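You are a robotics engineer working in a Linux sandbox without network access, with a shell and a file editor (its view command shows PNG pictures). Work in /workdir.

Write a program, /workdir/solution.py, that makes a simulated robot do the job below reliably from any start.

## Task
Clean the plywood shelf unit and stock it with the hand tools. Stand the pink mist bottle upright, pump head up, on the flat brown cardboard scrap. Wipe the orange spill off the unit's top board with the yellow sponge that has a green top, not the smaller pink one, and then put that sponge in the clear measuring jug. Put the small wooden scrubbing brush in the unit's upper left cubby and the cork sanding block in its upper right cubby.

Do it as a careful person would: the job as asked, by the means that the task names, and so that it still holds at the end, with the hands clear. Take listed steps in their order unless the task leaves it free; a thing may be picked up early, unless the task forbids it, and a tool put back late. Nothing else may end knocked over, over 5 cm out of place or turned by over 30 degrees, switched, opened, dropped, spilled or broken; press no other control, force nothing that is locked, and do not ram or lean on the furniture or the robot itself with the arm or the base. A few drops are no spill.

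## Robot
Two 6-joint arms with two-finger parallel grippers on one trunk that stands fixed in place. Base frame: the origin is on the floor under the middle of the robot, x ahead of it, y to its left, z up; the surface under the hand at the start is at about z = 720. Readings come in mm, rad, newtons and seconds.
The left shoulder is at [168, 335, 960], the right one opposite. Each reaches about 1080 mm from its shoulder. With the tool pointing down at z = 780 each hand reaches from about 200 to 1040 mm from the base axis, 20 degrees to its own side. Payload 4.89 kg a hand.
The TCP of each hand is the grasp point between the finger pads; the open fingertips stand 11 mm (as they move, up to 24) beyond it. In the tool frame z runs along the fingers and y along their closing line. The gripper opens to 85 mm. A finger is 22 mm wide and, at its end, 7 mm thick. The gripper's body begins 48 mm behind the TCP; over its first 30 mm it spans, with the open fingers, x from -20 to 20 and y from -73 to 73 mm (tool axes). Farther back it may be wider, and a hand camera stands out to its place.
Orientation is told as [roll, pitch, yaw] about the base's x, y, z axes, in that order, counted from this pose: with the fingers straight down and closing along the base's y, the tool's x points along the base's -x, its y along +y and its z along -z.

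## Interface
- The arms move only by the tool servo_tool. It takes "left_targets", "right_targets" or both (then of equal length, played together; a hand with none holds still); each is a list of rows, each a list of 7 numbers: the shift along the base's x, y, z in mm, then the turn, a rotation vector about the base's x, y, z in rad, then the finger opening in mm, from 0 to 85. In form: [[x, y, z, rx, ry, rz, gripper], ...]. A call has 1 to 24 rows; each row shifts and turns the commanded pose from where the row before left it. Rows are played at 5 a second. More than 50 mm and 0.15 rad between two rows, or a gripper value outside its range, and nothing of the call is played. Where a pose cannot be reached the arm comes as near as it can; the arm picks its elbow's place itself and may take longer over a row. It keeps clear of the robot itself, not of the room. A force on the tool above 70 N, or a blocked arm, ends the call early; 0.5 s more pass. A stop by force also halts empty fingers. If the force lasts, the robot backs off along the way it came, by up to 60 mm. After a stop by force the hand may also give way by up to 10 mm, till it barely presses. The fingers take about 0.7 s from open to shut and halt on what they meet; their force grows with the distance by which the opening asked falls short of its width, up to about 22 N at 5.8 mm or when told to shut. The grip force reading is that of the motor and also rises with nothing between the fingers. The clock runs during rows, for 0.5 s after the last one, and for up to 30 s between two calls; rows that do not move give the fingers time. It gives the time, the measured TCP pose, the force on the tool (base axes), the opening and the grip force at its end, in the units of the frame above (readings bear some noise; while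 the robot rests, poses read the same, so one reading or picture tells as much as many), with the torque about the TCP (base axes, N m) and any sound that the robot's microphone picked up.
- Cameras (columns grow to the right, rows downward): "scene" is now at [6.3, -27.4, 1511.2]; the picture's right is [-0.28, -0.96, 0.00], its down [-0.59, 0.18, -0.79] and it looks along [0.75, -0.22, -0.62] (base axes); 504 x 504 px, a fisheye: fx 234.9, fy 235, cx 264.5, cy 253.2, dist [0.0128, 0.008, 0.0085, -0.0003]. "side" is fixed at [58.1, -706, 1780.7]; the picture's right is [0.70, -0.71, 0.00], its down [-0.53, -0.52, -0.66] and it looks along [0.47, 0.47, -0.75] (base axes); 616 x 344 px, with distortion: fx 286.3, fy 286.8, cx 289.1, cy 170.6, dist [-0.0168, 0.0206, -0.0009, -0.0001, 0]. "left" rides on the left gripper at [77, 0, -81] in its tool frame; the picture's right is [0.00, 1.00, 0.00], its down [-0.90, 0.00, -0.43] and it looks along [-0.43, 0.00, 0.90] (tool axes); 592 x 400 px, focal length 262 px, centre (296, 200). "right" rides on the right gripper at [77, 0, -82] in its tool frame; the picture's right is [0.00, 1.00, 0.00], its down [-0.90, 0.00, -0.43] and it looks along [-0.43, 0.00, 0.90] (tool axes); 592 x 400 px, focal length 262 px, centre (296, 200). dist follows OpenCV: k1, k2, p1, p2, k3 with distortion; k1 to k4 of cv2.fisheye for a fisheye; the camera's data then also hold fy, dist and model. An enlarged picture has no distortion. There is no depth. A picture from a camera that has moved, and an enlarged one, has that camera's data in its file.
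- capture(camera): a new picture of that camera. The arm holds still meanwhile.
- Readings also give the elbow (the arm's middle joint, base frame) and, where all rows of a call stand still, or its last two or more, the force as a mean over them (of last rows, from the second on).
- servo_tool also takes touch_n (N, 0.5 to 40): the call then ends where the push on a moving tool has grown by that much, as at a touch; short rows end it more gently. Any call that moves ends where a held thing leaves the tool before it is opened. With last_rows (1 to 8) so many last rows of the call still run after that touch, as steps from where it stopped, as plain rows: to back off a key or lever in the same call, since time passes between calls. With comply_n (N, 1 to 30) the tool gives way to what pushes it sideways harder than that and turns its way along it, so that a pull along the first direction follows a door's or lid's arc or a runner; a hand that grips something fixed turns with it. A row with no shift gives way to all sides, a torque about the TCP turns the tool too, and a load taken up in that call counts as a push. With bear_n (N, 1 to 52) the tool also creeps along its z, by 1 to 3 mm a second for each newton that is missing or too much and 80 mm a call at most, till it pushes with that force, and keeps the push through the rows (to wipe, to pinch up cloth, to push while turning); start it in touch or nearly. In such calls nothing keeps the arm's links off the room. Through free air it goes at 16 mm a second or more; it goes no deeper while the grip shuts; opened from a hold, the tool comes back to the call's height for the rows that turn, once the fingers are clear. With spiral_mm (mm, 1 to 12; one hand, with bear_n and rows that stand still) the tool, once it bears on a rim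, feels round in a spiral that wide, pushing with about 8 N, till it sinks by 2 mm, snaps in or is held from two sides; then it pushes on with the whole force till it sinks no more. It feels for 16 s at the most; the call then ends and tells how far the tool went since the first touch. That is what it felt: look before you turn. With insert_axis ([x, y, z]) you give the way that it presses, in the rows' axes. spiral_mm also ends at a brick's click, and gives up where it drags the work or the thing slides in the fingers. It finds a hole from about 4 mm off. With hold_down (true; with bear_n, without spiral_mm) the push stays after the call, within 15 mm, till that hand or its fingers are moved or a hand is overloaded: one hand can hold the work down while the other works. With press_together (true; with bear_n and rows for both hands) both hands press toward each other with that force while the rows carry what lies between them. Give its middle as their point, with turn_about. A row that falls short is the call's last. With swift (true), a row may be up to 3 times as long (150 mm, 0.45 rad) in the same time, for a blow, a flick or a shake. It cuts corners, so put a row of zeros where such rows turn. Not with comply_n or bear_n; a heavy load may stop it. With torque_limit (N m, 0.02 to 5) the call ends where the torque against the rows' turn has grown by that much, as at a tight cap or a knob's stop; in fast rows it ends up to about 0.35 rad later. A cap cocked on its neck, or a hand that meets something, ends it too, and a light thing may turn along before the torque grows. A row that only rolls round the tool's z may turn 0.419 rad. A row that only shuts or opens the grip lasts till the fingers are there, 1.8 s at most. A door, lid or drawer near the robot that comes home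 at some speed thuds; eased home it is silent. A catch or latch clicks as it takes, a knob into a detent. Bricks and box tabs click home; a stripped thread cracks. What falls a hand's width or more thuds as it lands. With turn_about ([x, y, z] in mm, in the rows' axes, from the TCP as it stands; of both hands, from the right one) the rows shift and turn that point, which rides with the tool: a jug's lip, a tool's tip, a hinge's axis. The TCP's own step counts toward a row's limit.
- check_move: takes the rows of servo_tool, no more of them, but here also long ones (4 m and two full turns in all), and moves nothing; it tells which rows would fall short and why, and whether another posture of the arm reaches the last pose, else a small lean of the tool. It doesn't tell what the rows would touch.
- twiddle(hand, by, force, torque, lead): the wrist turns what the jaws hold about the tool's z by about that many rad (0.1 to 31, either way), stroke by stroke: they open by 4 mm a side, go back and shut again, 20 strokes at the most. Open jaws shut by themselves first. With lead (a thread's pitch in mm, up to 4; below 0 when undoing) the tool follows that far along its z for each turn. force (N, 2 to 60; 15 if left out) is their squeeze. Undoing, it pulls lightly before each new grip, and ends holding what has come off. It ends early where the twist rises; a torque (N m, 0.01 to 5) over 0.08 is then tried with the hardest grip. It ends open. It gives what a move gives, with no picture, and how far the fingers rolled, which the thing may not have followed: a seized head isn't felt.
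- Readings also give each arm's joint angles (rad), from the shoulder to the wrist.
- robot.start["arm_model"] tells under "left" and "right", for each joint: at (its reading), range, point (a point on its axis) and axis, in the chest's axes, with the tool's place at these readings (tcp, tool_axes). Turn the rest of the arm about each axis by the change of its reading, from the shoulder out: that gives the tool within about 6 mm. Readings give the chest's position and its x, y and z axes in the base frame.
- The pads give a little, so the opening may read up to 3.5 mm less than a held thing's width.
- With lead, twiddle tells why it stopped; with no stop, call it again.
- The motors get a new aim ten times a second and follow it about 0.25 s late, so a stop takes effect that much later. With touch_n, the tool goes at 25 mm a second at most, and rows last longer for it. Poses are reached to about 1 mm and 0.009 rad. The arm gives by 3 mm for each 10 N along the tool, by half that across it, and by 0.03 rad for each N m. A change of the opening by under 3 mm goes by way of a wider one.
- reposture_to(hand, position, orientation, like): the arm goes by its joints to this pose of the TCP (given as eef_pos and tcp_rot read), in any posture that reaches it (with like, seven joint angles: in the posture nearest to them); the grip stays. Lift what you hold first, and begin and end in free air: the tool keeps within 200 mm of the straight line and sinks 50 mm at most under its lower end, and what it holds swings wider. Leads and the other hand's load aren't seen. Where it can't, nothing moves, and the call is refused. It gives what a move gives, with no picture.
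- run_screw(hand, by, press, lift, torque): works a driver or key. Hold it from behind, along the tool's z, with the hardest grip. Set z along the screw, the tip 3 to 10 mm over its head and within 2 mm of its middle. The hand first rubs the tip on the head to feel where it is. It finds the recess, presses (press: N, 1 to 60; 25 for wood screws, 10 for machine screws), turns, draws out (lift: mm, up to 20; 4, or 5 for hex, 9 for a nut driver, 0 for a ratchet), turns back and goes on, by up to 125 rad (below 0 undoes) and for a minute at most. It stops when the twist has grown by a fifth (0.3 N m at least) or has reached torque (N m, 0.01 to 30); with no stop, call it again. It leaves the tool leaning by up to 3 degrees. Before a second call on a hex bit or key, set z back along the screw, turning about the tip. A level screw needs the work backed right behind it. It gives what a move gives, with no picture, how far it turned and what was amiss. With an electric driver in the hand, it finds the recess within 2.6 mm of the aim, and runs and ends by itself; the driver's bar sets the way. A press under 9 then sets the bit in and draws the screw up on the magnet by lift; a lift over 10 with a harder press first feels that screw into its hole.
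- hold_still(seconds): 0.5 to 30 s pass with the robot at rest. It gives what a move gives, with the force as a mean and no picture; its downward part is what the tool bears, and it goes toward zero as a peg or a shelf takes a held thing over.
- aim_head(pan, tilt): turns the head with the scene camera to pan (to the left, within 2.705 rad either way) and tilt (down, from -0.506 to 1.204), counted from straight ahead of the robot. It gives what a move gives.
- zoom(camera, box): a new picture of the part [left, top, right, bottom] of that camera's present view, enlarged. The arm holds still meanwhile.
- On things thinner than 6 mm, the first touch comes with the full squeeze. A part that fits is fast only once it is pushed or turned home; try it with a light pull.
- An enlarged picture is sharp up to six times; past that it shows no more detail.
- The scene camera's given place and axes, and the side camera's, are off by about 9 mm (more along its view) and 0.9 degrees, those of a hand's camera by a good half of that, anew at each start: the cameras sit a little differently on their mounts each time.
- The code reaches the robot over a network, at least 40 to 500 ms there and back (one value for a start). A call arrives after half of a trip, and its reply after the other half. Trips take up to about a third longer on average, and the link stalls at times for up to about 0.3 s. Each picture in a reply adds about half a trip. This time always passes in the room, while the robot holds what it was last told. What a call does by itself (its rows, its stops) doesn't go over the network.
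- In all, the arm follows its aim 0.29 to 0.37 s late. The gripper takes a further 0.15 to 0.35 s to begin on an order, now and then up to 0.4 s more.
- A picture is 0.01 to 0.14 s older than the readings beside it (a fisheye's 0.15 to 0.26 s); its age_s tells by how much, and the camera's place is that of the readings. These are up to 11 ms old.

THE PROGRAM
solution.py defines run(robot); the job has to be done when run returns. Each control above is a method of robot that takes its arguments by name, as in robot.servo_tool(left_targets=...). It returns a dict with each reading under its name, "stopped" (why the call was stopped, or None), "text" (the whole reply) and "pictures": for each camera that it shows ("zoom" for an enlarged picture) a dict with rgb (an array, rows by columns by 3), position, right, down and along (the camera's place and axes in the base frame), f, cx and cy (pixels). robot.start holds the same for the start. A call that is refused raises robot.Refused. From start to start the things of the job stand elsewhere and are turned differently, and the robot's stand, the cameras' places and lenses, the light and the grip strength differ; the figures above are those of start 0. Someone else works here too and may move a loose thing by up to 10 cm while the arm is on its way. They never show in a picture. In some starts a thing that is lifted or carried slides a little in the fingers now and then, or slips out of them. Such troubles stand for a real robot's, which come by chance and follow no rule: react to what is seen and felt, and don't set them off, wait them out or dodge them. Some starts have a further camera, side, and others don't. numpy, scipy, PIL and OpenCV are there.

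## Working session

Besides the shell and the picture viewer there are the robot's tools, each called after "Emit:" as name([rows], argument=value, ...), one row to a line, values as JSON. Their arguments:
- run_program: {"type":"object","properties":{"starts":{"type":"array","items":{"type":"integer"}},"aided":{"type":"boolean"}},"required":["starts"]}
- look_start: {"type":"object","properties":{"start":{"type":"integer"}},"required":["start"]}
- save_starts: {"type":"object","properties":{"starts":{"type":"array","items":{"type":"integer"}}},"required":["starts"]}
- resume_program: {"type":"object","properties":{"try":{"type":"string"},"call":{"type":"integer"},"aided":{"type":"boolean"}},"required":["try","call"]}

Start 0 reads:
clock: 0.0
left_eef_pos: [374.8, 603.2, 1272.5]
left_tcp_rot: [0.0, 0.0, 0.0]
left_ft_force: [0.4, 0.0, -0.6]
left_moment: [0.01, -0.02, -0.03]
left_opening: 85.1
left_grip_force: 0.0
left_joint angles: [-0.904, -0.297, 0.0, 1.48, 1.183, 1.571, -0.904]
left_elbow: [-12.9, 319.7, 1364.4]
right_eef_pos: [338.8, -189.0, 1344.8]
right_tcp_rot: [0.0, 0.0, 0.0]
right_ft_force: [0.3, -0.4, 0.0]
right_moment: [0.01, -0.02, 0.01]
right_opening: 85.3
right_grip_force: 0.0
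right_joint angles: [0.312, -0.222, 0.0, 1.22, 1.0, 1.571, 0.314]
right_elbow: [-30.4, -443.5, 1374.9]
chest position: [-0.1, 0.1, 960.0]
chest axes: [[1.0, -0.0002, 0.0], [0.0002, 1.0, 0.0], [0.0, 0.0, 1.0]]
head pan, tilt: [-0.288, 0.665]
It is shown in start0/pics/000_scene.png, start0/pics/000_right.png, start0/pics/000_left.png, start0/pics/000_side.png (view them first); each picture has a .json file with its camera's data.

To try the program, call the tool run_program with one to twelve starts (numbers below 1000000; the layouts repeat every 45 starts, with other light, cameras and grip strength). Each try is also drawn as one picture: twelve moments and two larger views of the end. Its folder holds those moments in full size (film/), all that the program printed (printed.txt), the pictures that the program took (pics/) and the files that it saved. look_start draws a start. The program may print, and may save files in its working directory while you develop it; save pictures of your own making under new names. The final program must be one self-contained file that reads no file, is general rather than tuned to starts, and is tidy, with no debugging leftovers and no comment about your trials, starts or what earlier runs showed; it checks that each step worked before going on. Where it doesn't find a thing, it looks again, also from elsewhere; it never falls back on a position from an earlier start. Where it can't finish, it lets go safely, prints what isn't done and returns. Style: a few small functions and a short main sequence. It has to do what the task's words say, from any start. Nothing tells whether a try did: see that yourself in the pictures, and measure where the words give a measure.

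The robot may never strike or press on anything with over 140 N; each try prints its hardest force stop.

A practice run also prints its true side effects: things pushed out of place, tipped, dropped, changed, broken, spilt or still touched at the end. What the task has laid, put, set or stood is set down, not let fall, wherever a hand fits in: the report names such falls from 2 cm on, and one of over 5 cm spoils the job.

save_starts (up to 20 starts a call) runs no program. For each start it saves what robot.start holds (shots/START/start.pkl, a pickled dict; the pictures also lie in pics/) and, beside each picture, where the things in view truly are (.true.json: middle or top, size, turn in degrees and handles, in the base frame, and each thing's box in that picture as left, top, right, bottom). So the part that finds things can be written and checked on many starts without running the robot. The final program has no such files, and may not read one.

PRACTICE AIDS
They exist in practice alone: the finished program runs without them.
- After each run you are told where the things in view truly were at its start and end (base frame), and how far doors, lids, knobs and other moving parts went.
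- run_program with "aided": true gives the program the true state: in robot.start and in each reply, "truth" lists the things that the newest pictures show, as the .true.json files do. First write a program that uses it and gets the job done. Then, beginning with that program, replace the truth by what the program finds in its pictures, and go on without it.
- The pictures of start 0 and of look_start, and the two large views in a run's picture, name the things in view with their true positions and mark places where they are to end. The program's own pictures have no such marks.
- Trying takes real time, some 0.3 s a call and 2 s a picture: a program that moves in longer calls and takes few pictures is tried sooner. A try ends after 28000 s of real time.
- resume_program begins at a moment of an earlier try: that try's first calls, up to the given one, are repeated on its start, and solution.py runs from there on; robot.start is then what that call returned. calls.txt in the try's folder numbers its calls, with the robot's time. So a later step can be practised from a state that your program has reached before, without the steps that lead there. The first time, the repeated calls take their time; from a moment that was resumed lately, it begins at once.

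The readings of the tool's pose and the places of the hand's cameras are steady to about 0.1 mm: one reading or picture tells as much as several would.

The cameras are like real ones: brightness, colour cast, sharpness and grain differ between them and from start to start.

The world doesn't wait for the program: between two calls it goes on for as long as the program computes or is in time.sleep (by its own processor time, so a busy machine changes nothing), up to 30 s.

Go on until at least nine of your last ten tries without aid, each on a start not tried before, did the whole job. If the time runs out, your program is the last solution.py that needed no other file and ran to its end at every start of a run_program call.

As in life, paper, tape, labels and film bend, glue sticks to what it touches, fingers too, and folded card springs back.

```bash
cd /workdir; ls -laR . | head -50; cat start0/pics/*.json | head -150; nproc; free -g; python3 -c "import cv2, numpy, scipy; print(cv2.__version__, numpy.__version__, scipy.__version__)"; pip list 2>/dev/null
```

```text
.:
total 16
drwxr-xr-x  4 agent agent 4096 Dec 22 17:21 .
drwxr-xr-x 22 root  root  4096 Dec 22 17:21 ..
drwxr-xr-x  2 agent agent 4096 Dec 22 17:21 pics
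drwxr-xr-x  3 agent agent 4096 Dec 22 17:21 start0

./pics:
total 8
drwxr-xr-x 2 agent agent 4096 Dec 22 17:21 .
drwxr-xr-x 4 agent agent 4096 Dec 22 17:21 ..

./start0:
total 12
drwxr-xr-x 3 agent agent 4096 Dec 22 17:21 .
drwxr-xr-x 4 agent agent 4096 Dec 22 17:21 ..
drwxr-xr-x 2 agent agent 4096 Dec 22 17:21 pics

./start0/pics:
total 1236
drwxr-xr-x 2 agent agent   4096 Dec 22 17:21 .
drwxr-xr-x 3 agent agent   4096 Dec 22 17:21 ..
-rw-r--r-- 1 agent agent    193 Jan  1  1970 000_left.json
-rw-r--r-- 1 agent agent 306519 Jan  1  1970 000_left.png
-rw-r--r-- 1 agent agent    190 Jan  1  1970 000_right.json
-rw-r--r-- 1 agent agent 307366 Jan  1  1970 000_right.png
-rw-r--r-- 1 agent agent    270 Jan  1  1970 000_scene.json
-rw-r--r-- 1 agent agent 323848 Jan  1  1970 000_scene.png
-rw-r--r-- 1 agent agent    274 Jan  1  1970 000_side.json
-rw-r--r-- 1 agent agent 292180 Jan  1  1970 000_side.png
{"position": [297.9, 603.7, 1353.6], "right": [-0.0002, 1.0, -0.0009], "down": [0.903, 0.0006, 0.4297], "along": [0.4297, -0.0007, -0.903], "f": 261.6, "cx": 296.0, "cy": 200.0, "age_s": 0.036}{"position": [262.6, -188.9, 1427.0], "right": [0.0, 1.0, -0.001], "down": [0.9031, 0.0004, 0.4295], "along": [0.4295, -0.001, -0.9031], "f": 261.6, "cx": 296.0, "cy": 200.0, "age_s": 0.046}{"position": [6.3, -27.4, 1511.2], "right": [-0.2846, -0.9586, 0.0], "down": [-0.5918, 0.1757, -0.7867], "along": [0.7542, -0.2239, -0.6173], "f": 234.9, "cx": 264.5, "cy": 253.2, "fy": 235.0, "dist": [0.0128, 0.008, 0.0085, -0.0003], "model": "fisheye", "age_s": 0.205}{"position": [58.1, -706.0, 1780.7], "right": [0.7016, -0.7126, 0.0], "down": [-0.533, -0.5248, -0.6638], "along": [0.473, 0.4657, -0.7479], "f": 286.3, "cx": 289.1, "cy": 170.6, "fy": 286.8, "dist": [-0.0168, 0.0206, -0.0009, -0.0001,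 0], "model": "radial", "age_s": 0.027}2
               total        used        free      shared  buff/cache   available
Mem:               3           0           3           0           0           3
Swap:              0           0           0
4.12.0 2.3.5 1.16.1
```

View /workdir/start0/pics/000_scene.png

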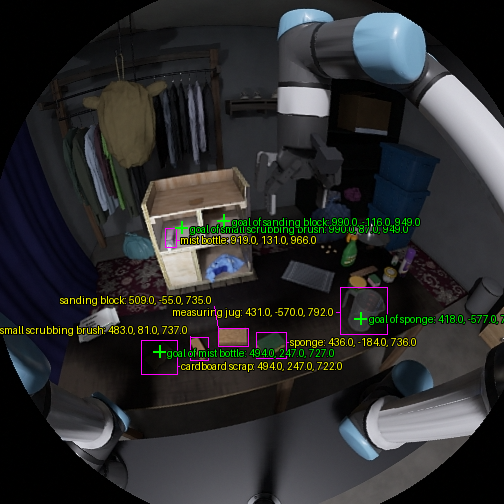

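View /workdir/start0/pics/000_right.png

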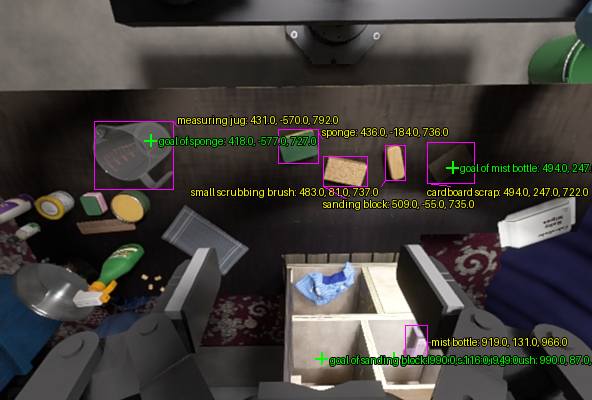

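View /workdir/start0/pics/000_left.png

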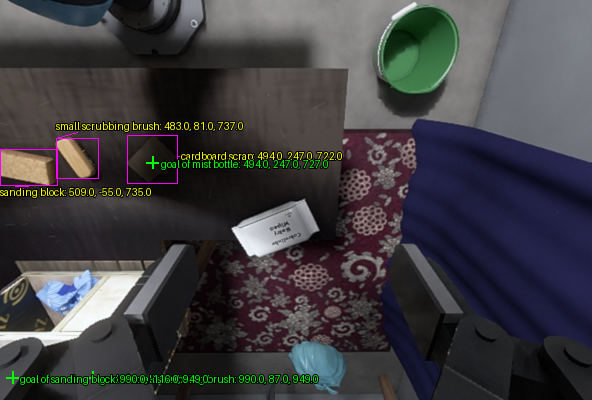

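View /workdir/start0/pics/000_side.png

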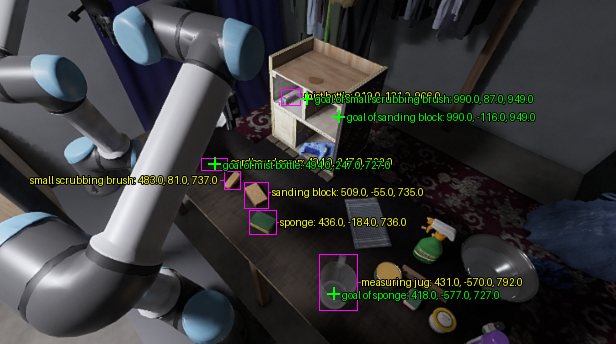

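Emit:
save_starts(starts=[0,1,2,3,4,5,6,7,8,9,10,11,12,13,14,15,16,17,18,19])

```text
shots/0: start.pkl, pics/000_scene.true.json, pics/000_right.true.json, pics/000_left.true.json, pics/000_side.true.json
shots/1: start.pkl, pics/000_scene.true.json, pics/000_right.true.json, pics/000_left.true.json, pics/000_side.true.json
shots/2: start.pkl, pics/000_scene.true.json, pics/000_right.true.json, pics/000_left.true.json, pics/000_side.true.json
shots/3: start.pkl, pics/000_scene.true.json, pics/000_right.true.json, pics/000_left.true.json, pics/000_side.true.json
shots/4: start.pkl, pics/000_scene.true.json, pics/000_right.true.json, pics/000_left.true.json, pics/000_side.true.json
shots/5: start.pkl, pics/000_scene.true.json, pics/000_right.true.json, pics/000_left.true.json, pics/000_side.true.json
shots/6: start.pkl, pics/000_scene.true.json, pics/000_right.true.json, pics/000_left.true.json, pics/000_side.true.json
shots/7: start.pkl, pics/000_scene.true.json, pics/000_right.true.json, pics/000_left.true.json, pics/000_side.true.json
shots/8: start.pkl, pics/000_scene.true.json, pics/000_right.true.json, pics/000_left.true.json, pics/000_side.true.json
shots/9: start.pkl, pics/000_scene.true.json, pics/000_right.true.json, pics/000_left.true.json, pics/000_side.true.json
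shots/10: start.pkl, pics/000_scene.true.json, pics/000_right.true.json, pics/000_left.true.json, pics/000_side.true.json
shots/11: start.pkl, pics/000_scene.true.json, pics/000_right.true.json, pics/000_left.true.json, pics/000_side.true.json
shots/12: start.pkl, pics/000_scene.true.json, pics/000_right.true.json, pics/000_left.true.json, pics/000_side.true.json
shots/13: start.pkl, pics/000_scene.true.json, pics/000_right.true.json, pics/000_left.true.json, pics/000_side.true.json
shots/14: start.pkl, pics/000_scene.true.json, pics/000_right.true.json, pics/000_left.true.json, pics/000_side.true.json
shots/15: start.pkl, pics/000_scene.true.json, pics/000_right.true.json, pics/000_left.true.json, pics/000_side.true.json
shots/16: start.pkl, pics/000_scene.true.json, pics/000_right.true.json, pics/000_left.true.json, pics/000_side.true.json
shots/17: start.pkl, pics/000_scene.true.json, pics/000_right.true.json, pics/000_left.true.json, pics/000_side.true.json
shots/18: start.pkl, pics/000_scene.true.json, pics/000_right.true.json, pics/000_left.true.json, pics/000_side.true.json
shots/19: start.pkl, pics/000_scene.true.json, pics/000_right.true.json, pics/000_left.true.json, pics/000_side.true.json
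```

```bash
cd /workdir; ls shots/0 shots/0/pics; cat shots/0/pics/000_scene.true.json; echo; cat shots/0/pics/000_right.true.json; echo; python3 -c "
import pickle
s=pickle.load(open('shots/0/start.pkl','rb'))
for k,v in s.items():
    if k=='pictures':
        for c,p in v.items(): print(c,{a:(b if a!='rgb' else b.shape) for a,b in p.items()})
    else: print(k,':',v)
"
```

```text
shots/0:
pics
start.pkl

shots/0/pics:
000_left.json
000_left.png
000_left.true.json
000_right.json
000_right.png
000_right.true.json
000_scene.json
000_scene.png
000_scene.true.json
000_side.json
000_side.png
000_side.true.json
{"time_s": 0.0, "things": [{"name": "mist bottle", "centre": [919.0, 131.0, 966.0], "size": [35.0, 35.0, 108.0], "yaw": -91.0, "tilt": 90, "foot_top_z": [949.0, 984.0], "box": [165, 228, 176, 247]}, {"name": "cardboard scrap", "centre": [494.0, 247.0, 722.0], "size": [110.0, 70.0, 4.0], "yaw": -51.0, "tilt": 0, "foot_top_z": [720.0, 724.0], "box": [141, 340, 177, 374]}, {"name": "sponge", "centre": [436.0, -184.0, 736.0], "corners": [[477.0, -219.0, 723.0], [453.0, -133.0, 723.0], [395.0, -149.0, 723.0], [419.0, -235.0, 737.0]], "top_z": 752.0, "box": [256, 332, 286, 358]}, {"name": "measuring jug", "centre": [431.0, -570.0, 792.0], "size": [173.0, 120.0, 145.0], "yaw": 27.0, "tilt": 0, "foot_top_z": [720.0, 865.0], "handles": [[502.0, -533.0, 800.0]], "box": [340, 287, 387, 334]}, {"name": "small scrubbing brush", "centre": [483.0, 81.0, 737.0], "size": [95.0, 36.0, 34.0], "yaw": -161.0, "tilt": 0, "foot_top_z": [720.0, 754.0], "box": [190, 337, 208, 360]}, {"name": "upper left cubby", "top": [990.0, 87.0, 949.0], "size": [182.0, 272.0], "yaw": -90.0}, {"name": "sanding block", "centre": [509.0, -55.0, 735.0], "size": [110.0, 62.0, 30.0], "yaw": -103.0, "tilt": 0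, "foot_top_z": [720.0, 750.0], "box": [218, 328, 248, 346]}, {"name": "upper right cubby", "top": [990.0, -116.0, 949.0], "size": [173.0, 272.0], "yaw": -90.0}]}
{"time_s": 0.0, "things": [{"name": "mist bottle", "centre": [919.0, 131.0, 966.0], "size": [35.0, 35.0, 108.0], "yaw": -91.0, "tilt": 90, "foot_top_z": [949.0, 984.0], "box": [405, 325, 427, 361]}, {"name": "cardboard scrap", "centre": [494.0, 247.0, 722.0], "size": [110.0, 70.0, 4.0], "yaw": -51.0, "tilt": 0, "foot_top_z": [720.0, 724.0], "box": [427, 142, 474, 183]}, {"name": "sponge", "centre": [436.0, -184.0, 736.0], "corners": [[477.0, -219.0, 723.0], [453.0, -133.0, 723.0], [395.0, -149.0, 723.0], [419.0, -235.0, 737.0]], "top_z": 752.0, "box": [278, 129, 318, 163]}, {"name": "measuring jug", "centre": [431.0, -570.0, 792.0], "size": [173.0, 120.0, 145.0], "yaw": 27.0, "tilt": 0, "foot_top_z": [720.0, 865.0], "handles": [[502.0, -533.0, 800.0]], "box": [94, 121, 173, 189]}, {"name": "small scrubbing brush", "centre": [483.0, 81.0, 737.0], "size": [95.0, 36.0, 34.0], "yaw": -161.0, "tilt": 0, "foot_top_z": [720.0, 754.0], "box": [385, 145, 405, 180]}, {"name": "upper left cubby", "top": [990.0, 87.0, 949.0], "size": [182.0, 272.0], "yaw": -90.0}, {"name": "sanding block", "centre": [509.0, -55.0, 735.0], "size": [110.0, 62.0, 30.0], "yaw": -103.0, "tilt": 0, "foot_top_z": [720.0, 750.0], "box": [323, 156, 367, 186]}, {"name": "upper right cubby", "top": [990.0, -116.0, 949.0], "size": [173.0, 272.0], "yaw": -90.0}]}
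stopped : None
text : clock: 0.0
left_eef_pos: [374.8, 603.2, 1272.5]
left_tcp_rot: [0.0, 0.0, 0.0]
left_ft_force: [0.4, 0.0, -0.6]
left_moment: [0.01, -0.02, -0.03]
left_opening: 85.1
left_grip_force: 0.0
left_joint angles: [-0.904, -0.297, 0.0, 1.48, 1.183, 1.571, -0.904]
left_elbow: [-12.9, 319.7, 1364.4]
right_eef_pos: [338.8, -189.0, 1344.8]
right_tcp_rot: [0.0, 0.0, 0.0]
right_ft_force: [0.3, -0.4, 0.0]
right_moment: [0.01, -0.02, 0.01]
right_opening: 85.3
right_grip_force: 0.0
right_joint angles: [0.312, -0.222, 0.0, 1.22, 1.0, 1.571, 0.314]
right_elbow: [-30.4, -443.5, 1374.9]
chest position: [-0.1, 0.1, 960.0]
chest axes: [[1.0, -0.0002, 0.0], [0.0002, 1.0, 0.0], [0.0, 0.0, 1.0]]
head pan, tilt: [-0.288, 0.665]
clock : 0.0
left_eef_pos : [374.8, 603.2, 1272.5]
left_tcp_rot : [0.0, 0.0, 0.0]
left_ft_force : [0.4, 0.0, -0.6]
left_moment : [0.01, -0.02, -0.03]
left_opening : 85.1
left_grip_force : 0.0
left_joint angles : [-0.904, -0.297, 0.0, 1.48, 1.183, 1.571, -0.904]
left_elbow : [-12.9, 319.7, 1364.4]
right_eef_pos : [338.8, -189.0, 1344.8]
right_tcp_rot : [0.0, 0.0, 0.0]
right_ft_force : [0.3, -0.4, 0.0]
right_moment : [0.01, -0.02, 0.01]
right_opening : 85.3
right_grip_force : 0.0
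right_joint angles : [0.312, -0.222, 0.0, 1.22, 1.0, 1.571, 0.314]
right_elbow : [-30.4, -443.5, 1374.9]
chest position : [-0.1, 0.1, 960.0]
chest axes : [[1.0, -0.0002, 0.0], [0.0002, 1.0, 0.0], [0.0, 0.0, 1.0]]
head pan, tilt : [-0.288, 0.665]
scene {'position': array([   6.3,  -27.4, 1511.2]), 'right': array([-0.2846, -0.9586,  0.    ]), 'down': array([-0.5918,  0.1757, -0.7867]), 'along': array([ 0.7542, -0.2239, -0.6173]), 'f': 234.9, 'cx': 264.5, 'cy': 253.2, 'fy': 235.0, 'dist': array([ 0.0128,  0.008 ,  0.0085, -0.0003]), 'model': 'fisheye', 'age_s': 0.205, 'rgb': (504, 504, 3)}
right {'position': array([ 262.6, -188.9, 1427. ]), 'right': array([ 0.   ,  1.   , -0.001]), 'down': array([9.031e-01, 4.000e-04, 4.295e-01]), 'along': array([ 0.4295, -0.001 , -0.9031]), 'f': 261.6, 'cx': 296.0, 'cy': 200.0, 'age_s': 0.046, 'rgb': (400, 592, 3)}
left {'position': array([ 297.9,  603.7, 1353.6]), 'right': array([-2.e-04,  1.e+00, -9.e-04]), 'down': array([9.030e-01, 6.000e-04, 4.297e-01]), 'along': array([ 4.297e-01, -7.000e-04, -9.030e-01]), 'f': 261.6, 'cx': 296.0, 'cy': 200.0, 'age_s': 0.036, 'rgb': (400, 592, 3)}
side {'position': array([  58.1, -706. , 1780.7]), 'right': array([ 0.7016, -0.7126,  0.    ]), 'down': array([-0.533 , -0.5248, -0.6638]), 'along': array([ 0.473 ,  0.4657, -0.7479]), 'f': 286.3, 'cx': 289.1, 'cy': 170.6, 'fy': 286.8, 'dist': array([-0.0168,  0.0206, -0.0009, -0.0001,  0.    ]), 'model': 'radial', 'age_s': 0.027, 'rgb': (344, 616, 3)}
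arm_model : {'left': {'at': [-0.90426, -0.29688, 0.0, 1.48021, 1.18351, 1.5708, -0.90426], 'range': [[-2.96706, 2.96706], [-1.65806, 1.95477], [0.0, 0.0], [0.03491, 2.86234], [-1.15192, 4.76475], [-2.96706, 2.96706], [-3.05433, 3.05433]], 'point': [[60.0, 420.0, 0.0], [168.5, 334.7, 0.0], [168.5, 334.7, 0.0], [-11.4, 318.0, 406.4], [213.0, 603.2, 554.5], [312.9, 524.7, 554.5], [374.7, 603.3, 454.5]], 'axis': [[0.0, 0.0, -1.0], [-0.786, 0.6183, 0.0], [0.0, 0.0, 0.0], [-0.786, 0.6183, 0.0], [0.786, -0.6183, 0.0], [0.6183, 0.786, 0.0001], [-0.0001, -0.0001, 1.0]], 'slides': [False, False, False, False, False, False, False], 'tcp': [374.7, 603.3, 312.5], 'tool_axes': [[-1.0, 0.0, -0.0001], [0.0, 1.0, 0.0001], [0.0001, 0.0001, -1.0]]}, 'right': {'at': [0.31329, -0.22131, 0.0, 1.22068, 0.9992, 1.5708, 0.31346], 'range': [[-2.96706, 2.96706], [-1.65806, 1.95477], [0.0, 0.0], [0.03491, 2.86234], [-1.15192, 4.76475], [-2.96706, 2.96706], [-3.05433, 3.05433]], 'point': [[60.0, -420.0, 0.0], [17.5, -288.7, 0.0], [17.5, -288.7, 0.0], [-30.9, -442.1, 414.6], [282.7, -340.5, 626.7], [243.6, -219.7, 626.7], [338.7, -188.9, 526.7]], 'axis': [[0.0, 0.0, 1.0], [-0.3081, 0.9514, 0.0], [0.0, 0.0, 0.0], [-0.3081, 0.9514, 0.0], [0.3081, -0.9514, 0.0], [-0.9514, -0.3081, 0.0], [0.0, 0.0001, -1.0]], 'slides': [False, False, False, False, False, False, False], 'tcp': [338.7, -188.9, 384.6], 'tool_axes': [[-1.0, 0.0002, 0.0], [0.0002, 1.0, 0.0001], [0.0, 0.0001, -1.0]]}}
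```

Emit:
save_starts(starts=[20,21,22,23,24,25,26,27,28,29])

```text
shots/20: start.pkl, pics/000_scene.true.json, pics/000_right.true.json, pics/000_left.true.json, pics/000_side.true.json
shots/21: start.pkl, pics/000_scene.true.json, pics/000_right.true.json, pics/000_left.true.json, pics/000_side.true.json
shots/22: start.pkl, pics/000_scene.true.json, pics/000_right.true.json, pics/000_left.true.json, pics/000_side.true.json
shots/23: start.pkl, pics/000_scene.true.json, pics/000_right.true.json, pics/000_left.true.json, pics/000_side.true.json
shots/24: start.pkl, pics/000_scene.true.json, pics/000_right.true.json, pics/000_left.true.json, pics/000_side.true.json
shots/25: start.pkl, pics/000_scene.true.json, pics/000_right.true.json, pics/000_left.true.json, pics/000_side.true.json
shots/26: start.pkl, pics/000_scene.true.json, pics/000_right.true.json, pics/000_left.true.json, pics/000_side.true.json
shots/27: start.pkl, pics/000_scene.true.json, pics/000_right.true.json, pics/000_left.true.json, pics/000_side.true.json
shots/28: start.pkl, pics/000_scene.true.json, pics/000_right.true.json, pics/000_left.true.json, pics/000_side.true.json
shots/29: start.pkl, pics/000_scene.true.json, pics/000_right.true.json, pics/000_left.true.json, pics/000_side.true.json
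```

```bash
cd /workdir; cat > tab.py <<'E'
import pickle, json, glob, sys
for n in range(30):
    try: s=pickle.load(open(f'shots/{n}/start.pkl','rb'))
    except: continue
    T={}
    for f in glob.glob(f'shots/{n}/pics/*.true.json'):
        for t in json.load(open(f))['things']: T[t['name']]=t
    print(n, 'L',s['left_eef_pos'],s['left_tcp_rot'],'R',s['right_eef_pos'],s['right_tcp_rot'],'chest',s['chest position'], s['head pan, tilt'], list(s['pictures']))
    for k,t in sorted(T.items()):
        print('    ',k,{a:b for a,b in t.items() if a not in('name','box','corners')})
E
python3 tab.py | head -130
```

```text
0 L [374.8, 603.2, 1272.5] [0.0, 0.0, 0.0] R [338.8, -189.0, 1344.8] [0.0, 0.0, 0.0] chest [-0.1, 0.1, 960.0] [-0.288, 0.665] ['scene', 'right', 'left', 'side']
     cardboard scrap {'centre': [494.0, 247.0, 722.0], 'size': [110.0, 70.0, 4.0], 'yaw': -51.0, 'tilt': 0, 'foot_top_z': [720.0, 724.0]}
     measuring jug {'centre': [431.0, -570.0, 792.0], 'size': [173.0, 120.0, 145.0], 'yaw': 27.0, 'tilt': 0, 'foot_top_z': [720.0, 865.0], 'handles': [[502.0, -533.0, 800.0]]}
     mist bottle {'centre': [919.0, 131.0, 966.0], 'size': [35.0, 35.0, 108.0], 'yaw': -91.0, 'tilt': 90, 'foot_top_z': [949.0, 984.0]}
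     sanding block {'centre': [509.0, -55.0, 735.0], 'size': [110.0, 62.0, 30.0], 'yaw': -103.0, 'tilt': 0, 'foot_top_z': [720.0, 750.0]}
     small scrubbing brush {'centre': [483.0, 81.0, 737.0], 'size': [95.0, 36.0, 34.0], 'yaw': -161.0, 'tilt': 0, 'foot_top_z': [720.0, 754.0]}
     sponge {'centre': [436.0, -184.0, 736.0], 'top_z': 752.0}
     upper left cubby {'top': [990.0, 87.0, 949.0], 'size': [182.0, 272.0], 'yaw': -90.0}
     upper right cubby {'top': [990.0, -116.0, 949.0], 'size': [173.0, 272.0], 'yaw': -90.0}
1 L [348.9, 169.8, 1303.0] [0.0, 0.0, 0.0] R [364.0, -134.3, 1310.9] [0.003, 0.0, 0.0] chest [0.1, 0.0, 960.1] [-0.466, 0.963] ['scene', 'right', 'left', 'side']
     cardboard scrap {'centre': [622.0, 178.0, 722.0], 'size': [110.0, 70.0, 4.0], 'yaw': -177.0, 'tilt': 0, 'foot_top_z': [720.0, 724.0]}
     measuring jug {'centre': [572.0, -405.0, 792.0], 'size': [173.0, 120.0, 145.0], 'yaw': -6.0, 'tilt': 0, 'foot_top_z': [720.0, 865.0], 'handles': [[651.0, -413.0, 800.0]]}
     mist bottle {'centre': [969.0, 131.0, 966.0], 'size': [35.0, 35.0, 108.0], 'yaw': -91.0, 'tilt': 90, 'foot_top_z': [949.0, 984.0]}
     sanding block {'centre': [619.0, -22.0, 735.0], 'size': [110.0, 62.0, 30.0], 'yaw': 152.0, 'tilt': 0, 'foot_top_z': [720.0, 750.0]}
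     small scrubbing brush {'centre': [499.0, 105.0, 737.0], 'size': [95.0, 36.0, 34.0], 'yaw': -64.0, 'tilt': 0, 'foot_top_z': [720.0, 754.0]}
     sponge {'centre': [498.0, -72.0, 736.0], 'top_z': 752.0}
     upper left cubby {'top': [1040.0, 87.0, 949.0], 'size': [182.0, 272.0], 'yaw': -90.0}
     upper right cubby {'top': [1040.0, -116.0, 949.0], 'size': [173.0, 272.0], 'yaw': -90.0}
2 L [431.8, 196.6, 1272.3] [0.0, 0.0, 0.0] R [338.8, -189.6, 1297.7] [0.002, 0.0, 0.0] chest [0.0, 0.1, 960.0] [0.08, 0.939] ['scene', 'right', 'left', 'side']
     cardboard scrap {'centre': [725.0, 279.0, 722.0], 'size': [110.0, 70.0, 4.0], 'yaw': 157.0, 'tilt': 0, 'foot_top_z': [720.0, 724.0]}
     measuring jug {'centre': [534.0, -506.0, 792.0], 'size': [173.0, 120.0, 145.0], 'yaw': -106.0, 'tilt': 0, 'foot_top_z': [720.0, 865.0], 'handles': [[511.0, -583.0, 800.0]]}
     mist bottle {'centre': [969.0, 131.0, 966.0], 'size': [35.0, 35.0, 108.0], 'yaw': -91.0, 'tilt': 90, 'foot_top_z': [949.0, 984.0]}
     sanding block {'centre': [415.0, -26.0, 735.0], 'size': [110.0, 62.0, 30.0], 'yaw': 163.0, 'tilt': 0, 'foot_top_z': [720.0, 750.0]}
     small scrubbing brush {'centre': [620.0, 92.0, 737.0], 'size': [95.0, 36.0, 34.0], 'yaw': -112.0, 'tilt': 0, 'foot_top_z': [720.0, 754.0]}
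     sponge {'centre': [563.0, -127.0, 736.0], 'top_z': 752.0}
     upper left cubby {'top': [1040.0, 87.0, 949.0], 'size': [182.0, 272.0], 'yaw': -90.0}
     upper right cubby {'top': [1040.0, -116.0, 949.0], 'size': [173.0, 272.0], 'yaw': -90.0}
3 L [387.9, -7.8, 1304.0] [-0.002, 0.0, 0.0] R [427.0, -510.1, 1272.6] [0.0, 0.0, 0.0] chest [-0.1, 0.2, 959.9] [-0.618, 1.035] ['scene', 'right', 'left', 'side']
     cardboard scrap {'centre': [605.0, -69.0, 722.0], 'size': [110.0, 70.0, 4.0], 'yaw': -146.0, 'tilt': 0, 'foot_top_z': [720.0, 724.0]}
     measuring jug {'centre': [0.0, -692.0, 792.0], 'size': [173.0, 120.0, 145.0], 'yaw': 145.0, 'tilt': 0, 'foot_top_z': [720.0, 865.0], 'handles': [[-66.0, -647.0, 800.0]]}
     mist bottle {'centre': [778.0, -522.0, 966.0], 'size': [35.0, 35.0, 108.0], 'yaw': -136.0, 'tilt': 90, 'foot_top_z': [949.0, 984.0]}
     mist button {'centre': [721.0, -462.0, 966.0], 'handles': [[717.0, -459.0, 966.0]], 'moves': 'slides', 'axis': [0.69, -0.72, 0.0], 'now': -0.0, 'shut_open': [0.0, 5.0]}
     pump head {'centre': [768.0, -512.0, 966.0], 'size': [22.0, 22.0, 122.0], 'yaw': -136.0, 'tilt': 90, 'foot_top_z': [955.0, 977.0]}
     sanding block {'centre': [430.0, -402.0, 735.0], 'size': [110.0, 62.0, 30.0], 'yaw': 71.0, 'tilt': 0, 'foot_top_z': [720.0, 750.0]}
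     small scrubbing brush {'centre': [395.0, -252.0, 737.0], 'size': [95.0, 36.0, 34.0], 'yaw': 134.0, 'tilt': 0, 'foot_top_z': [720.0, 754.0]}
     sponge {'centre': [320.0, -529.0, 736.0], 'top_z': 752.0}
     thin top board {'centre': [726.0, -673.0, 1114.0], 'size': [387.0, 279.0, 7.0], 'yaw': -135.0, 'tilt': 0, 'foot_top_z': [1110.0, 1117.0]}
     upper left cubby {'top': [797.0, -603.0, 949.0], 'size': [182.0, 272.0], 'yaw': -135.0}
     upper right cubby {'top': [653.0, -747.0, 949.0], 'size': [173.0, 272.0], 'yaw': -135.0}
4 L [384.2, -54.5, 1297.8] [0.0, 0.0, 0.0] R [387.4, -459.8, 1272.5] [-0.002, 0.0, 0.0] chest [-0.1, -0.1, 960.1] [-0.731, 0.456] ['scene', 'right', 'left', 'side']
     cardboard scrap {'centre': [675.0, -432.0, 722.0], 'size': [110.0, 70.0, 4.0], 'yaw': 148.0, 'tilt': 0, 'foot_top_z': [720.0, 724.0]}
     measuring jug {'centre': [57.0, -820.0, 792.0], 'size': [173.0, 120.0, 145.0], 'yaw': -119.0, 'tilt': 0, 'foot_top_z': [720.0, 865.0], 'handles': [[18.0, -890.0, 800.0]]}
     mist bottle {'centre': [919.0, -734.0, 966.0], 'size': [35.0, 35.0, 108.0], 'yaw': -136.0, 'tilt': 90, 'foot_top_z': [949.0, 984.0]}
     sanding block {'centre': [381.0, -461.0, 735.0], 'size': [110.0, 62.0, 30.0], 'yaw': -142.0, 'tilt': 0, 'foot_top_z': [720.0, 750.0]}
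     small scrubbing brush {'centre': [566.0, -538.0, 737.0], 'size': [95.0, 36.0, 34.0], 'yaw': -174.0, 'tilt': 0, 'foot_top_z': [720.0, 754.0]}
     sponge {'centre': [269.0, -745.0, 736.0], 'top_z': 752.0}
     upper left cubby {'top': [939.0, -815.0, 949.0], 'size': [182.0, 272.0], 'yaw': -135.0}
     upper right cubby {'top': [795.0, -959.0, 949.0], 'size': [173.0, 272.0], 'yaw': -135.0}
5 L [303.6, 471.0, 1297.5] [0.0, 0.0, 0.002] R [382.7, 62.4, 1272.1] [0.002, -0.002, 0.0] chest [0.2, 0.1, 960.1] [0.744, 0.337] ['scene', 'right', 'left', 'side']
     cardboard scrap {'centre': [22.0, 887.0, 722.0], 'size': [110.0, 70.0, 4.0], 'yaw': 69.0, 'tilt': 0, 'foot_top_z': [720.0, 724.0]}
     measuring jug {'centre': [677.0, 225.0, 792.0], 'size': [173.0, 120.0, 145.0], 'yaw': 79.0, 'tilt': 0, 'foot_top_z': [720.0, 865.0], 'handles': [[692.0, 304.0, 800.0]]}
     mist bottle {'centre': [592.0, 1061.0, 966.0], 'size': [35.0, 35.0, 108.0], 'yaw': -46.0, 'tilt': 90, 'foot_top_z': [949.0, 984.0]}
     sanding block {'centre': [492.0, 538.0, 735.0], 'size': [110.0, 62.0, 30.0], 'yaw': -117.0, 'tilt': 0, 'foot_top_z': [720.0, 750.0]}
     small scrubbing brush {'centre': [343.0, 573.0, 737.0], 'size': [95.0, 36.0, 34.0], 'yaw': 141.0, 'tilt': 0, 'foot_top_z': [720.0, 754.0]}
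     sponge {'centre': [423.0, 644.0, 736.0], 'top_z': 752.0}
     upper left cubby {'top': [673.0, 1080.0, 949.0], 'size': [182.0, 272.0], 'yaw': -45.0}
     upper right cubby {'top': [817.0, 936.0, 949.0], 'size': [173.0, 272.0], 'yaw': -45.0}
6 L [352.8, 162.0, 1335.6] [0.0, 0.0, 0.0] R [366.7, -127.1, 1304.4] [0.004, 0.0, 0.0] chest [0.0, -0.3, 960.0] [-0.021, 0.545] ['scene', 'right', 'left', 'side']
     cardboard scrap {'centre': [484.0, 461.0, 722.0], 'size': [110.0, 70.0, 4.0], 'yaw': -89.0, 'tilt': 0, 'foot_top_z': [720.0, 724.0]}
     measuring jug {'centre': [560.0, -135.0, 792.0], 'size': [173.0, 120.0, 145.0], 'yaw': -87.0, 'tilt': 0, 'foot_top_z': [720.0, 865.0], 'handles': [[563.0, -215.0, 800.0]]}
     mist bottle {'centre': [919.0, 181.0, 966.0], 'size': [35.0, 35.0, 108.0], 'yaw': -91.0, 'tilt': 90, 'foot_top_z': [949.0, 984.0]}
     sanding block {'centre': [337.0, 17.0, 735.0], 'size': [110.0, 62.0, 30.0], 'yaw': -13.0, 'tilt': 0, 'foot_top_z': [720.0, 750.0]}
     small scrubbing brush {'centre': [456.0, 108.0, 737.0], 'size': [95.0, 36.0, 34.0], 'yaw': 54.0, 'tilt': 0, 'foot_top_z': [720.0, 754.0]}
     sponge {'centre': [383.0, -179.0, 736.0], 'top_z': 752.0}
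     upper left cubby {'top': [990.0, 137.0, 949.0], 'size': [182.0, 272.0], 'yaw': -90.0}
     upper right cubby {'top': [990.0, -66.0, 949.0], 'size': [173.0, 272.0], 'yaw': -90.0}
7 L [287.5, 377.1, 1306.3] [0.0, 0.0, 0.0] R [387.7, 8.8, 1323.5] [0.0, 0.0, 0.0] chest [0.1, 0.1, 959.9] [1.0, 1.072] ['scene', 'right', 'left', 'side']
     cardboard scrap {'centre': [285.0, 911.0, 722.0], 'size': [110.0, 70.0, 4.0], 'yaw': 161.0, 'tilt': 0, 'foot_top_z': [720.0, 724.0]}
     measuring jug {'centre': [258.0, 52.0, 792.0], 'size': [173.0, 120.0, 145.0], 'yaw': 32.0, 'tilt': 0, 'foot_top_z': [720.0, 865.0], 'handles': [[327.0, 94.0, 800.0]]}
     mist bottle {'centre': [769.0, 631.0, 966.0], 'size': [35.0, 35.0, 108.0], 'yaw': -91.0, 'tilt': 90, 'foot_top_z': [949.0, 984.0]}
     sanding block {'centre': [453.0, 439.0, 735.0], 'size': [110.0, 62.0, 30.0], 'yaw': -31.0, 'tilt': 0, 'foot_top_z': [720.0, 750.0]}
     small scrubbing brush {'centre': [375.0, 629.0, 737.0], 'size': [95.0, 36.0, 34.0], 'yaw': -1.0, 'tilt': 0, 'foot_top_z': [720.0, 754.0]}
     sponge {'centre': [459.0, 256.0, 736.0], 'top_z': 752.0}
     upper left cubby {'top': [840.0, 587.0, 949.0], 'size': [182.0, 272.0], 'yaw': -90.0}
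     upper right cubby {'top': [840.0, 384.0, 949.0], 'size': [173.0, 272.0], 'yaw': -90.0}
8 L [428.2, 204.2, 1272.3] [0.0, 0.0, 0.0] R [357.8, -150.2, 1272.5] [0.002, -0.002, 0.0] chest [-0.1, -0.0, 960.0] [-0.251, 0.504] ['scene', 'right', 'left', 'side']
     cardboard scrap {'centre': [466.0, 412.0, 722.0], 'size': [110.0, 70.0, 4.0], 'yaw': -146.0, 'tilt': 0, 'foot_top_z': [720.0, 724.0]}
     measuring jug {'centre': [450.0, -456.0, 792.0], 'size': [173.0, 120.0, 145.0], 'yaw': -49.0, 'tilt': 0, 'foot_top_z': [720.0, 865.0], 'handles': [[503.0, -517.0, 800.0]]}
     mist bottle {'centre': [919.0, 131.0, 966.0], 'size': [35.0, 35.0, 108.0], 'yaw': -91.0, 'tilt': 90, 'foot_top_z': [949.0, 984.0]}
     sanding block {'centre': [428.0, -64.0, 735.0], 'size': [110.0, 62.0, 30.0], 'yaw': -109.0, 'tilt': 0, 'foot_top_z': [720.0, 750.0]}
     small scrubbing brush {'centre': [487.0, 59.0, 737.0], 'size': [95.0, 36.0, 34.0], 'yaw': -136.0, 'tilt': 0, 'foot_top_z': [720.0, 754.0]}
     sponge {'centre': [505.0, -237.0, 736.0], 'top_z': 752.0}
     upper left cubby {'top': [990.0, 87.0, 949.0], 'size': [182.0, 272.0], 'yaw': -90.0}
     upper right cubby {'top': [990.0, -116.0, 949.0], 'size': [173.0, 272.0], 'yaw': -90.0}
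9 L [362.2, 139.1, 1271.9] [0.0, 0.0, 0.0] R [360.0, -144.8, 1321.6] [0.002, 0.0, 0.0] chest [-0.1, 0.1, 960.1] [-0.496, 0.677] ['scene', 'right', 'left', 'side']
     cardboard scrap {'centre': [688.0, 177.0, 722.0], 'size': [110.0, 70.0, 4.0], 'yaw': -179.0, 'tilt': 0, 'foot_top_z': [720.0, 724.0]}
     measuring jug {'centre': [428.0, -520.0, 792.0], 'size': [173.0, 120.0, 145.0], 'yaw': -120.0, 'tilt': 0, 'foot_top_z': [720.0, 865.0], 'handles': [[388.0, -590.0, 800.0]]}
     mist bottle {'centre': [969.0, 131.0, 966.0], 'size': [35.0, 35.0, 108.0], 'yaw': -91.0, 'tilt': 90, 'foot_top_z': [949.0, 984.0]}
     sanding block {'centre': [583.0, -5.0, 735.0], 'size': [110.0, 62.0, 30.0], 'yaw': -134.0, 'tilt': 0, 'foot_top_z': [720.0, 750.0]}
     small scrubbing brush {'centre': [402.0, 90.0, 737.0], 'size': [95.0, 36.0, 34.0], 'yaw': 1.0, 'tilt': 0, 'foot_top_z': [720.0, 754.0]}
     sponge {'centre': [439.0, -322.0, 736.0], 'top_z': 752.0}
     upper left cubby {'top': [1040.0, 87.0, 949.0], 'size': [182.0, 272.0], 'yaw': -90.0}
     upper right cubby {'top': [1040.0, -116.0, 949.0], 'size': [173.0, 272.0], 'yaw': -90.0}
10 L [368.3, 122.6, 1336.4] [0.0, 0.0, 0.0] R [341.5, -183.9, 1346.3] [0.0, 0.0, 0.0] chest [-0.1, -0.0, 960.0] [-0.508, 0.859] ['scene', 'right', 'left', 'side']
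     cardboard scrap {'centre': [751.0, 265.0, 722.0], 'size': [110.0, 70.0, 4.0], 'yaw': 95.0, 'tilt': 0, 'foot_top_z': [720.0, 724.0]}
     measuring jug {'centre': [482.0, -518.0, 792.0], 'size': [173.0, 120.0, 145.0], 'yaw': 142.0, 'tilt': 0, 'foot_top_z': [720.0, 865.0], 'handles': [[419.0, -468.0, 800.0]]}
     mist bottle {'centre': [969.0, 131.0, 966.0], 'size': [35.0, 35.0, 108.0], 'yaw': -91.0, 'tilt': 90, 'foot_top_z': [949.0, 984.0]}
     sanding block {'centre': [463.0, -162.0, 735.0], 'size': [110.0, 62.0, 30.0], 'yaw': -60.0, 'tilt': 0, 'foot_top_z': [720.0, 750.0]}
     small scrubbing brush {'centre': [452.0, 23.0, 737.0], 'size': [95.0, 36.0, 34.0], 'yaw': -133.0, 'tilt': 0, 'foot_top_z': [720.0, 754.0]}
     sponge {'centre': [651.0, -131.0, 736.0], 'top_z': 752.0}
     upper left cubby {'top': [1040.0, 87.0, 949.0], 'size': [182.0, 272.0], 'yaw': -90.0}
     upper right cubby {'top': [1040.0, -116.0, 949.0], 'size': [173.0, 272.0], 'yaw': -90.0}
11 L [368.6, 298.9, 1344.5] [0.0, -0.002, 0.0] R [386.1, -39.5, 1272.3] [0.0, 0.0, 0.0] chest [-0.1, 0.1, 960.0] [0.155, 0.6] ['scene', 'right', 'left', 'side']
     cardboard scrap {'centre': [535.0, 584.0, 722.0], 'size': [110.0, 70.0, 4.0], 'yaw': -158.0, 'tilt': 0, 'foot_top_z': [720.0, 724.0]}
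     measuring jug {'centre': [432.0, -360.0, 792.0], 'size': [173.0, 120.0, 145.0], 'yaw': 16.0, 'tilt': 0, 'foot_top_z': [720.0, 865.0], 'handles': [[509.0, -338.0, 800.0]]}
     mist bottle {'centre': [969.0, 331.0, 966.0], 'size': [35.0, 35.0, 108.0], 'yaw': -91.0, 'tilt': 90, 'foot_top_z': [949.0, 984.0]}
     sanding block {'centre': [480.0, 159.0, 735.0], 'size': [110.0, 62.0, 30.0], 'yaw': 39.0, 'tilt': 0, 'foot_top_z': [720.0, 750.0]}
     small scrubbing brush {'centre': [378.0, 275.0, 737.0], 'size': [95.0, 36.0, 34.0], 'yaw': -33.0, 'tilt': 0, 'foot_top_z': [720.0, 754.0]}
     sponge {'centre': [444.0, -216.0, 736.0], 'top_z': 752.0}
     upper left cubby {'top': [1040.0, 287.0, 949.0], 'size': [182.0, 272.0], 'yaw': -90.0}
     upper right cubby {'top': [1040.0, 84.0, 949.0], 'size': [173.0, 272.0], 'yaw': -90.0}
12 L [361.9, 617.7, 1303.7] [0.0, -0.003, 0.0] R [415.3, -228.4, 1272.2] [0.0, 0.0, 0.0] chest [-0.0, 0.1, 959.9] [-0.508, 1.18] ['scene', 'right', 'left', 'side']
     cardboard scrap {'centre': [524.0, 238.0, 722.0], 'size': [110.0, 70.0, 4.0], 'yaw': -72.0, 'tilt': 0, 'foot_top_z': [720.0, 724.0]}
     measuring jug {'centre': [398.0, -503.0, 792.0], 'size': [173.0, 120.0, 145.0], 'yaw': 53.0, 'tilt': 0, 'foot_top_z': [720.0, 865.0], 'handles': [[445.0, -439.0, 800.0]]}
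     mist bottle {'centre': [919.0, 181.0, 966.0], 'size': [35.0, 35.0, 108.0], 'yaw': -91.0, 'tilt': 90, 'foot_top_z': [949.0, 984.0]}
     sanding block {'centre': [417.0, -36.0, 735.0], 'size': [110.0, 62.0, 30.0], 'yaw': 17.0, 'tilt': 0, 'foot_top_z': [720.0, 750.0]}
     small scrubbing brush {'centre': [577.0, 122.0, 737.0], 'size': [95.0, 36.0, 34.0], 'yaw': 128.0, 'tilt': 0, 'foot_top_z': [720.0, 754.0]}
     sponge {'centre': [433.0, -268.0, 736.0], 'top_z': 752.0}
     upper left cubby {'top': [990.0, 137.0, 949.0], 'size': [182.0, 272.0], 'yaw': -90.0}
     upper right cubby {'top': [990.0, -66.0, 949.0], 'size': [173.0, 272.0], 'yaw': -90.0}
13 L [271.8, 388.7, 1343.9] [0.0, 0.0, 0.0] R [387.1, 22.8, 1272.3] [0.0, 0.0, 0.002] chest [0.1, 0.0, 960.0] [0.368, 0.815] ['scene', 'right', 'left', 'side']
     cardboard scrap {'centre': [580.0, 536.0, 722.0], 'size': [110.0, 70.0, 4.0], 'yaw': -91.0, 'tilt': 0, 'foot_top_z': [720.0, 724.0]}
     measuring jug {'centre': [882.0, 233.0, 792.0], 'size': [173.0, 120.0, 145.0], 'yaw': -44.0, 'tilt': 0, 'foot_top_z': [720.0, 865.0], 'handles': [[939.0, 178.0, 800.0]]}
     mist bottle {'centre': [804.0, 708.0, 966.0], 'size': [35.0, 35.0, 108.0], 'yaw': -46.0, 'tilt': 90, 'foot_top_z': [949.0, 984.0]}
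     sanding block {'centre': [550.0, 273.0, 735.0], 'size': [110.0, 62.0, 30.0], 'yaw': -66.0, 'tilt': 0, 'foot_top_z': [720.0, 750.0]}
     small scrubbing brush {'centre': [468.0, 405.0, 737.0], 'size': [95.0, 36.0, 34.0], 'yaw': 160.0, 'tilt': 0, 'foot_top_z': [720.0, 754.0]}
     sponge {'centre': [730.0, 164.0, 736.0], 'top_z': 752.0}
     upper left cubby {'top': [886.0, 727.0, 949.0], 'size': [182.0, 272.0], 'yaw': -45.0}
     upper right cubby {'top': [1029.0, 583.0, 949.0], 'size': [173.0, 272.0], 'yaw': -45.0}
14 L [364.5, 133.0, 1315.1] [0.0, 0.0, 0.0] R [359.4, -147.0, 1272.3] [0.0, 0.0, 0.0] chest [-0.1, 0.1, 959.9] [-0.468, 0.574] ['scene', 'right', 'left', 'side']Traceback (most recent call last):
  File "/workdir/tab.py", line 10, in <module>
    print('    ',k,{a:b for a,b in t.items() if a not in('name','box','corners')})
    ~~~~~^^^^^^^^^^^^^^^^^^^^^^^^^^^^^^^^^^^^^^^^^^^^^^^^^^^^^^^^^^^^^^^^^^^^^^^^^
BrokenPipeError: [Errno 32] Broken pipe
```

```bash
cd /workdir; cat > tab2.py <<'E'
import pickle, json, glob, sys, numpy as np
def truth(n):
    T={}
    for f in glob.glob(f'shots/{n}/pics/*.true.json'):
        for t in json.load(open(f))['things']: T[t['name']]=t
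    return T
if __name__=='__main__':
  names=set()
  for n in range(45):
    try: s=pickle.load(open(f'shots/{n}/start.pkl','rb'))
    except: continue
    T=truth(n); names|=set(T)
    def c(k):
        t=T.get(k)
        if not t: return '   -   '
        p=t.get('centre') or t.get('top'); return '(%4d,%4d)'%(p[0],p[1])
    print('%2d'%n,'ULC',c('upper left cubby'),T.get('upper left cubby',{}).get('yaw'),'URC',c('upper right cubby'),'bot',c('mist bottle'),'card',c('cardboard scrap'),'sp',c('sponge'),'jug',c('measuring jug'),'br',c('small scrubbing brush'),'blk',c('sanding block'),len(s['pictures']))
  print(names)
E
python3 tab2.py
python3 - <<'E'
from PIL import Image
ims=[Image.open(f'/workdir/shots/{n}/pics/000_scene.png') for n in range(12)]
W=Image.new('RGB',(4*504,3*504))
for i,im in enumerate(ims): W.paste(im.resize((504,504)),((i%4)*504,(i//4)*504))
W.save('/tmp/m.png'); print([im.size for im in ims])
E
```

```text
 0 ULC ( 990,  87) -90.0 URC ( 990,-116) bot ( 919, 131) card ( 494, 247) sp ( 436,-184) jug ( 431,-570) br ( 483,  81) blk ( 509, -55) 4
 1 ULC (1040,  87) -90.0 URC (1040,-116) bot ( 969, 131) card ( 622, 178) sp ( 498, -72) jug ( 572,-405) br ( 499, 105) blk ( 619, -22) 4
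 2 ULC (1040,  87) -90.0 URC (1040,-116) bot ( 969, 131) card ( 725, 279) sp ( 563,-127) jug ( 534,-506) br ( 620,  92) blk ( 415, -26) 4
 3 ULC ( 797,-603) -135.0 URC ( 653,-747) bot ( 778,-522) card ( 605, -69) sp ( 320,-529) jug (   0,-692) br ( 395,-252) blk ( 430,-402) 4
 4 ULC ( 939,-815) -135.0 URC ( 795,-959) bot ( 919,-734) card ( 675,-432) sp ( 269,-745) jug (  57,-820) br ( 566,-538) blk ( 381,-461) 4
 5 ULC ( 673,1080) -45.0 URC ( 817, 936) bot ( 592,1061) card (  22, 887) sp ( 423, 644) jug ( 677, 225) br ( 343, 573) blk ( 492, 538) 4
 6 ULC ( 990, 137) -90.0 URC ( 990, -66) bot ( 919, 181) card ( 484, 461) sp ( 383,-179) jug ( 560,-135) br ( 456, 108) blk ( 337,  17) 4
 7 ULC ( 840, 587) -90.0 URC ( 840, 384) bot ( 769, 631) card ( 285, 911) sp ( 459, 256) jug ( 258,  52) br ( 375, 629) blk ( 453, 439) 4
 8 ULC ( 990,  87) -90.0 URC ( 990,-116) bot ( 919, 131) card ( 466, 412) sp ( 505,-237) jug ( 450,-456) br ( 487,  59) blk ( 428, -64) 4
 9 ULC (1040,  87) -90.0 URC (1040,-116) bot ( 969, 131) card ( 688, 177) sp ( 439,-322) jug ( 428,-520) br ( 402,  90) blk ( 583,  -5) 4
10 ULC (1040,  87) -90.0 URC (1040,-116) bot ( 969, 131) card ( 751, 265) sp ( 651,-131) jug ( 482,-518) br ( 452,  23) blk ( 463,-162) 4
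11 ULC (1040, 287) -90.0 URC (1040,  84) bot ( 969, 331) card ( 535, 584) sp ( 444,-216) jug ( 432,-360) br ( 378, 275) blk ( 480, 159) 4
12 ULC ( 990, 137) -90.0 URC ( 990, -66) bot ( 919, 181) card ( 524, 238) sp ( 433,-268) jug ( 398,-503) br ( 577, 122) blk ( 417, -36) 4
13 ULC ( 886, 727) -45.0 URC (1029, 583) bot ( 804, 708) card ( 580, 536) sp ( 730, 164) jug ( 882, 233) br ( 468, 405) blk ( 550, 273) 4
14 ULC ( 990, 137) -90.0 URC ( 990, -66) bot ( 919, 181) card ( 559, 310) sp ( 486,-155) jug ( 385,-356) br ( 525, 142) blk ( 526,   1) 4
15 ULC ( 744, 797) -45.0 URC ( 888, 653) bot ( 663, 778) card ( 354, 503) sp ( 525, 220) jug ( 683, -10) br ( 480, 397) blk ( 602, 336) 4
16 ULC ( 709, 832) -45.0 URC ( 853, 689) bot ( 628, 813) card ( 111, 694) sp ( 689, 372) jug ( 685, -24) br ( 371, 421) blk ( 502, 371) 4
17 ULC (1040,  87) -90.0 URC (1040,-116) bot ( 969, 131) card ( 634,  80) sp ( 637, -31) jug ( 439,-247) br ( 495, 128) blk ( 483, -76) 4
18 ULC (1040,  87) -90.0 URC (1040,-116) bot ( 969, 131) card ( 669, 281) sp ( 476, -15) jug ( 459,-544) br ( 614,  64) blk ( 628,-131) 4
19 ULC ( 990, 137) -90.0 URC ( 990, -66) bot ( 919, 181) card ( 628, 205) sp ( 447,-126) jug ( 490,-387) br ( 437, 148) blk ( 522,  16) 4
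20 ULC ( 744, 727) -45.0 URC ( 888, 583) bot ( 663, 707) card ( 298, 588) sp ( 713, 227) jug ( 576,  58) br ( 336, 335) blk ( 556, 289) 4
21 ULC ( 940, 287) -90.0 URC ( 940,  84) bot ( 869, 331) card ( 363, 593) sp ( 297,  62) jug ( 419,-241) br ( 570, 282) blk ( 462, 136) 4
22 ULC ( 940, 287) -90.0 URC ( 940,  84) bot ( 869, 331) card ( 398, 445) sp ( 514, 183) jug ( 375,-303) br ( 298, 279) blk ( 319,  98) 4
23 ULC ( 744, 656) -45.0 URC ( 888, 512) bot ( 663, 637) card ( 381, 320) sp ( 631, -41) jug ( 721,-152) br ( 500, 211) blk ( 660,  95) 4
24 ULC ( 990, 137) -90.0 URC ( 990, -66) bot ( 919, 181) card ( 475, 394) sp ( 559,-135) jug ( 379,-244) br ( 350, 155) blk ( 427,  40) 4
25 ULC (1040,  87) -90.0 URC (1040,-116) bot ( 969, 131) card ( 390, 387) sp ( 369,-105) jug ( 398,-410) br ( 538,  67) blk ( 615, -72) 4
26 ULC ( 990, 137) -90.0 URC ( 990, -66) bot ( 919, 181) card ( 372, 442) sp ( 619,-241) jug ( 371,-383) br ( 507,   7) blk ( 408,-106) 4
27 ULC ( 674, 585) -45.0 URC ( 818, 441) bot ( 592, 566) card ( 367, 470) sp ( 520, 170) jug ( 564, -73) br ( 241,  74) blk ( 418, 132) 4
28 ULC ( 673, 797) -45.0 URC ( 817, 654) bot ( 592, 778) card ( 396, 644) sp ( 547, 399) jug ( 585,  41) br ( 418, 458) blk ( 396, 314) 4
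29 ULC (1040, 287) -90.0 URC (1040,  84) bot ( 969, 331) card ( 392, 297) sp ( 507,  42) jug ( 456,-289) br ( 572, 223) blk ( 397, 159) 4
{'upper right cubby', 'small scrubbing brush', 'mist bottle', 'upper left cubby', 'pump head', 'cardboard scrap', 'mist button', 'sponge', 'measuring jug', 'thin top board', 'sanding block'}
[(504, 504), (504, 504), (504, 504), (504, 504), (504, 504), (504, 504), (504, 504), (504, 504), (504, 504), (504, 504), (504, 504), (504, 504)]
```

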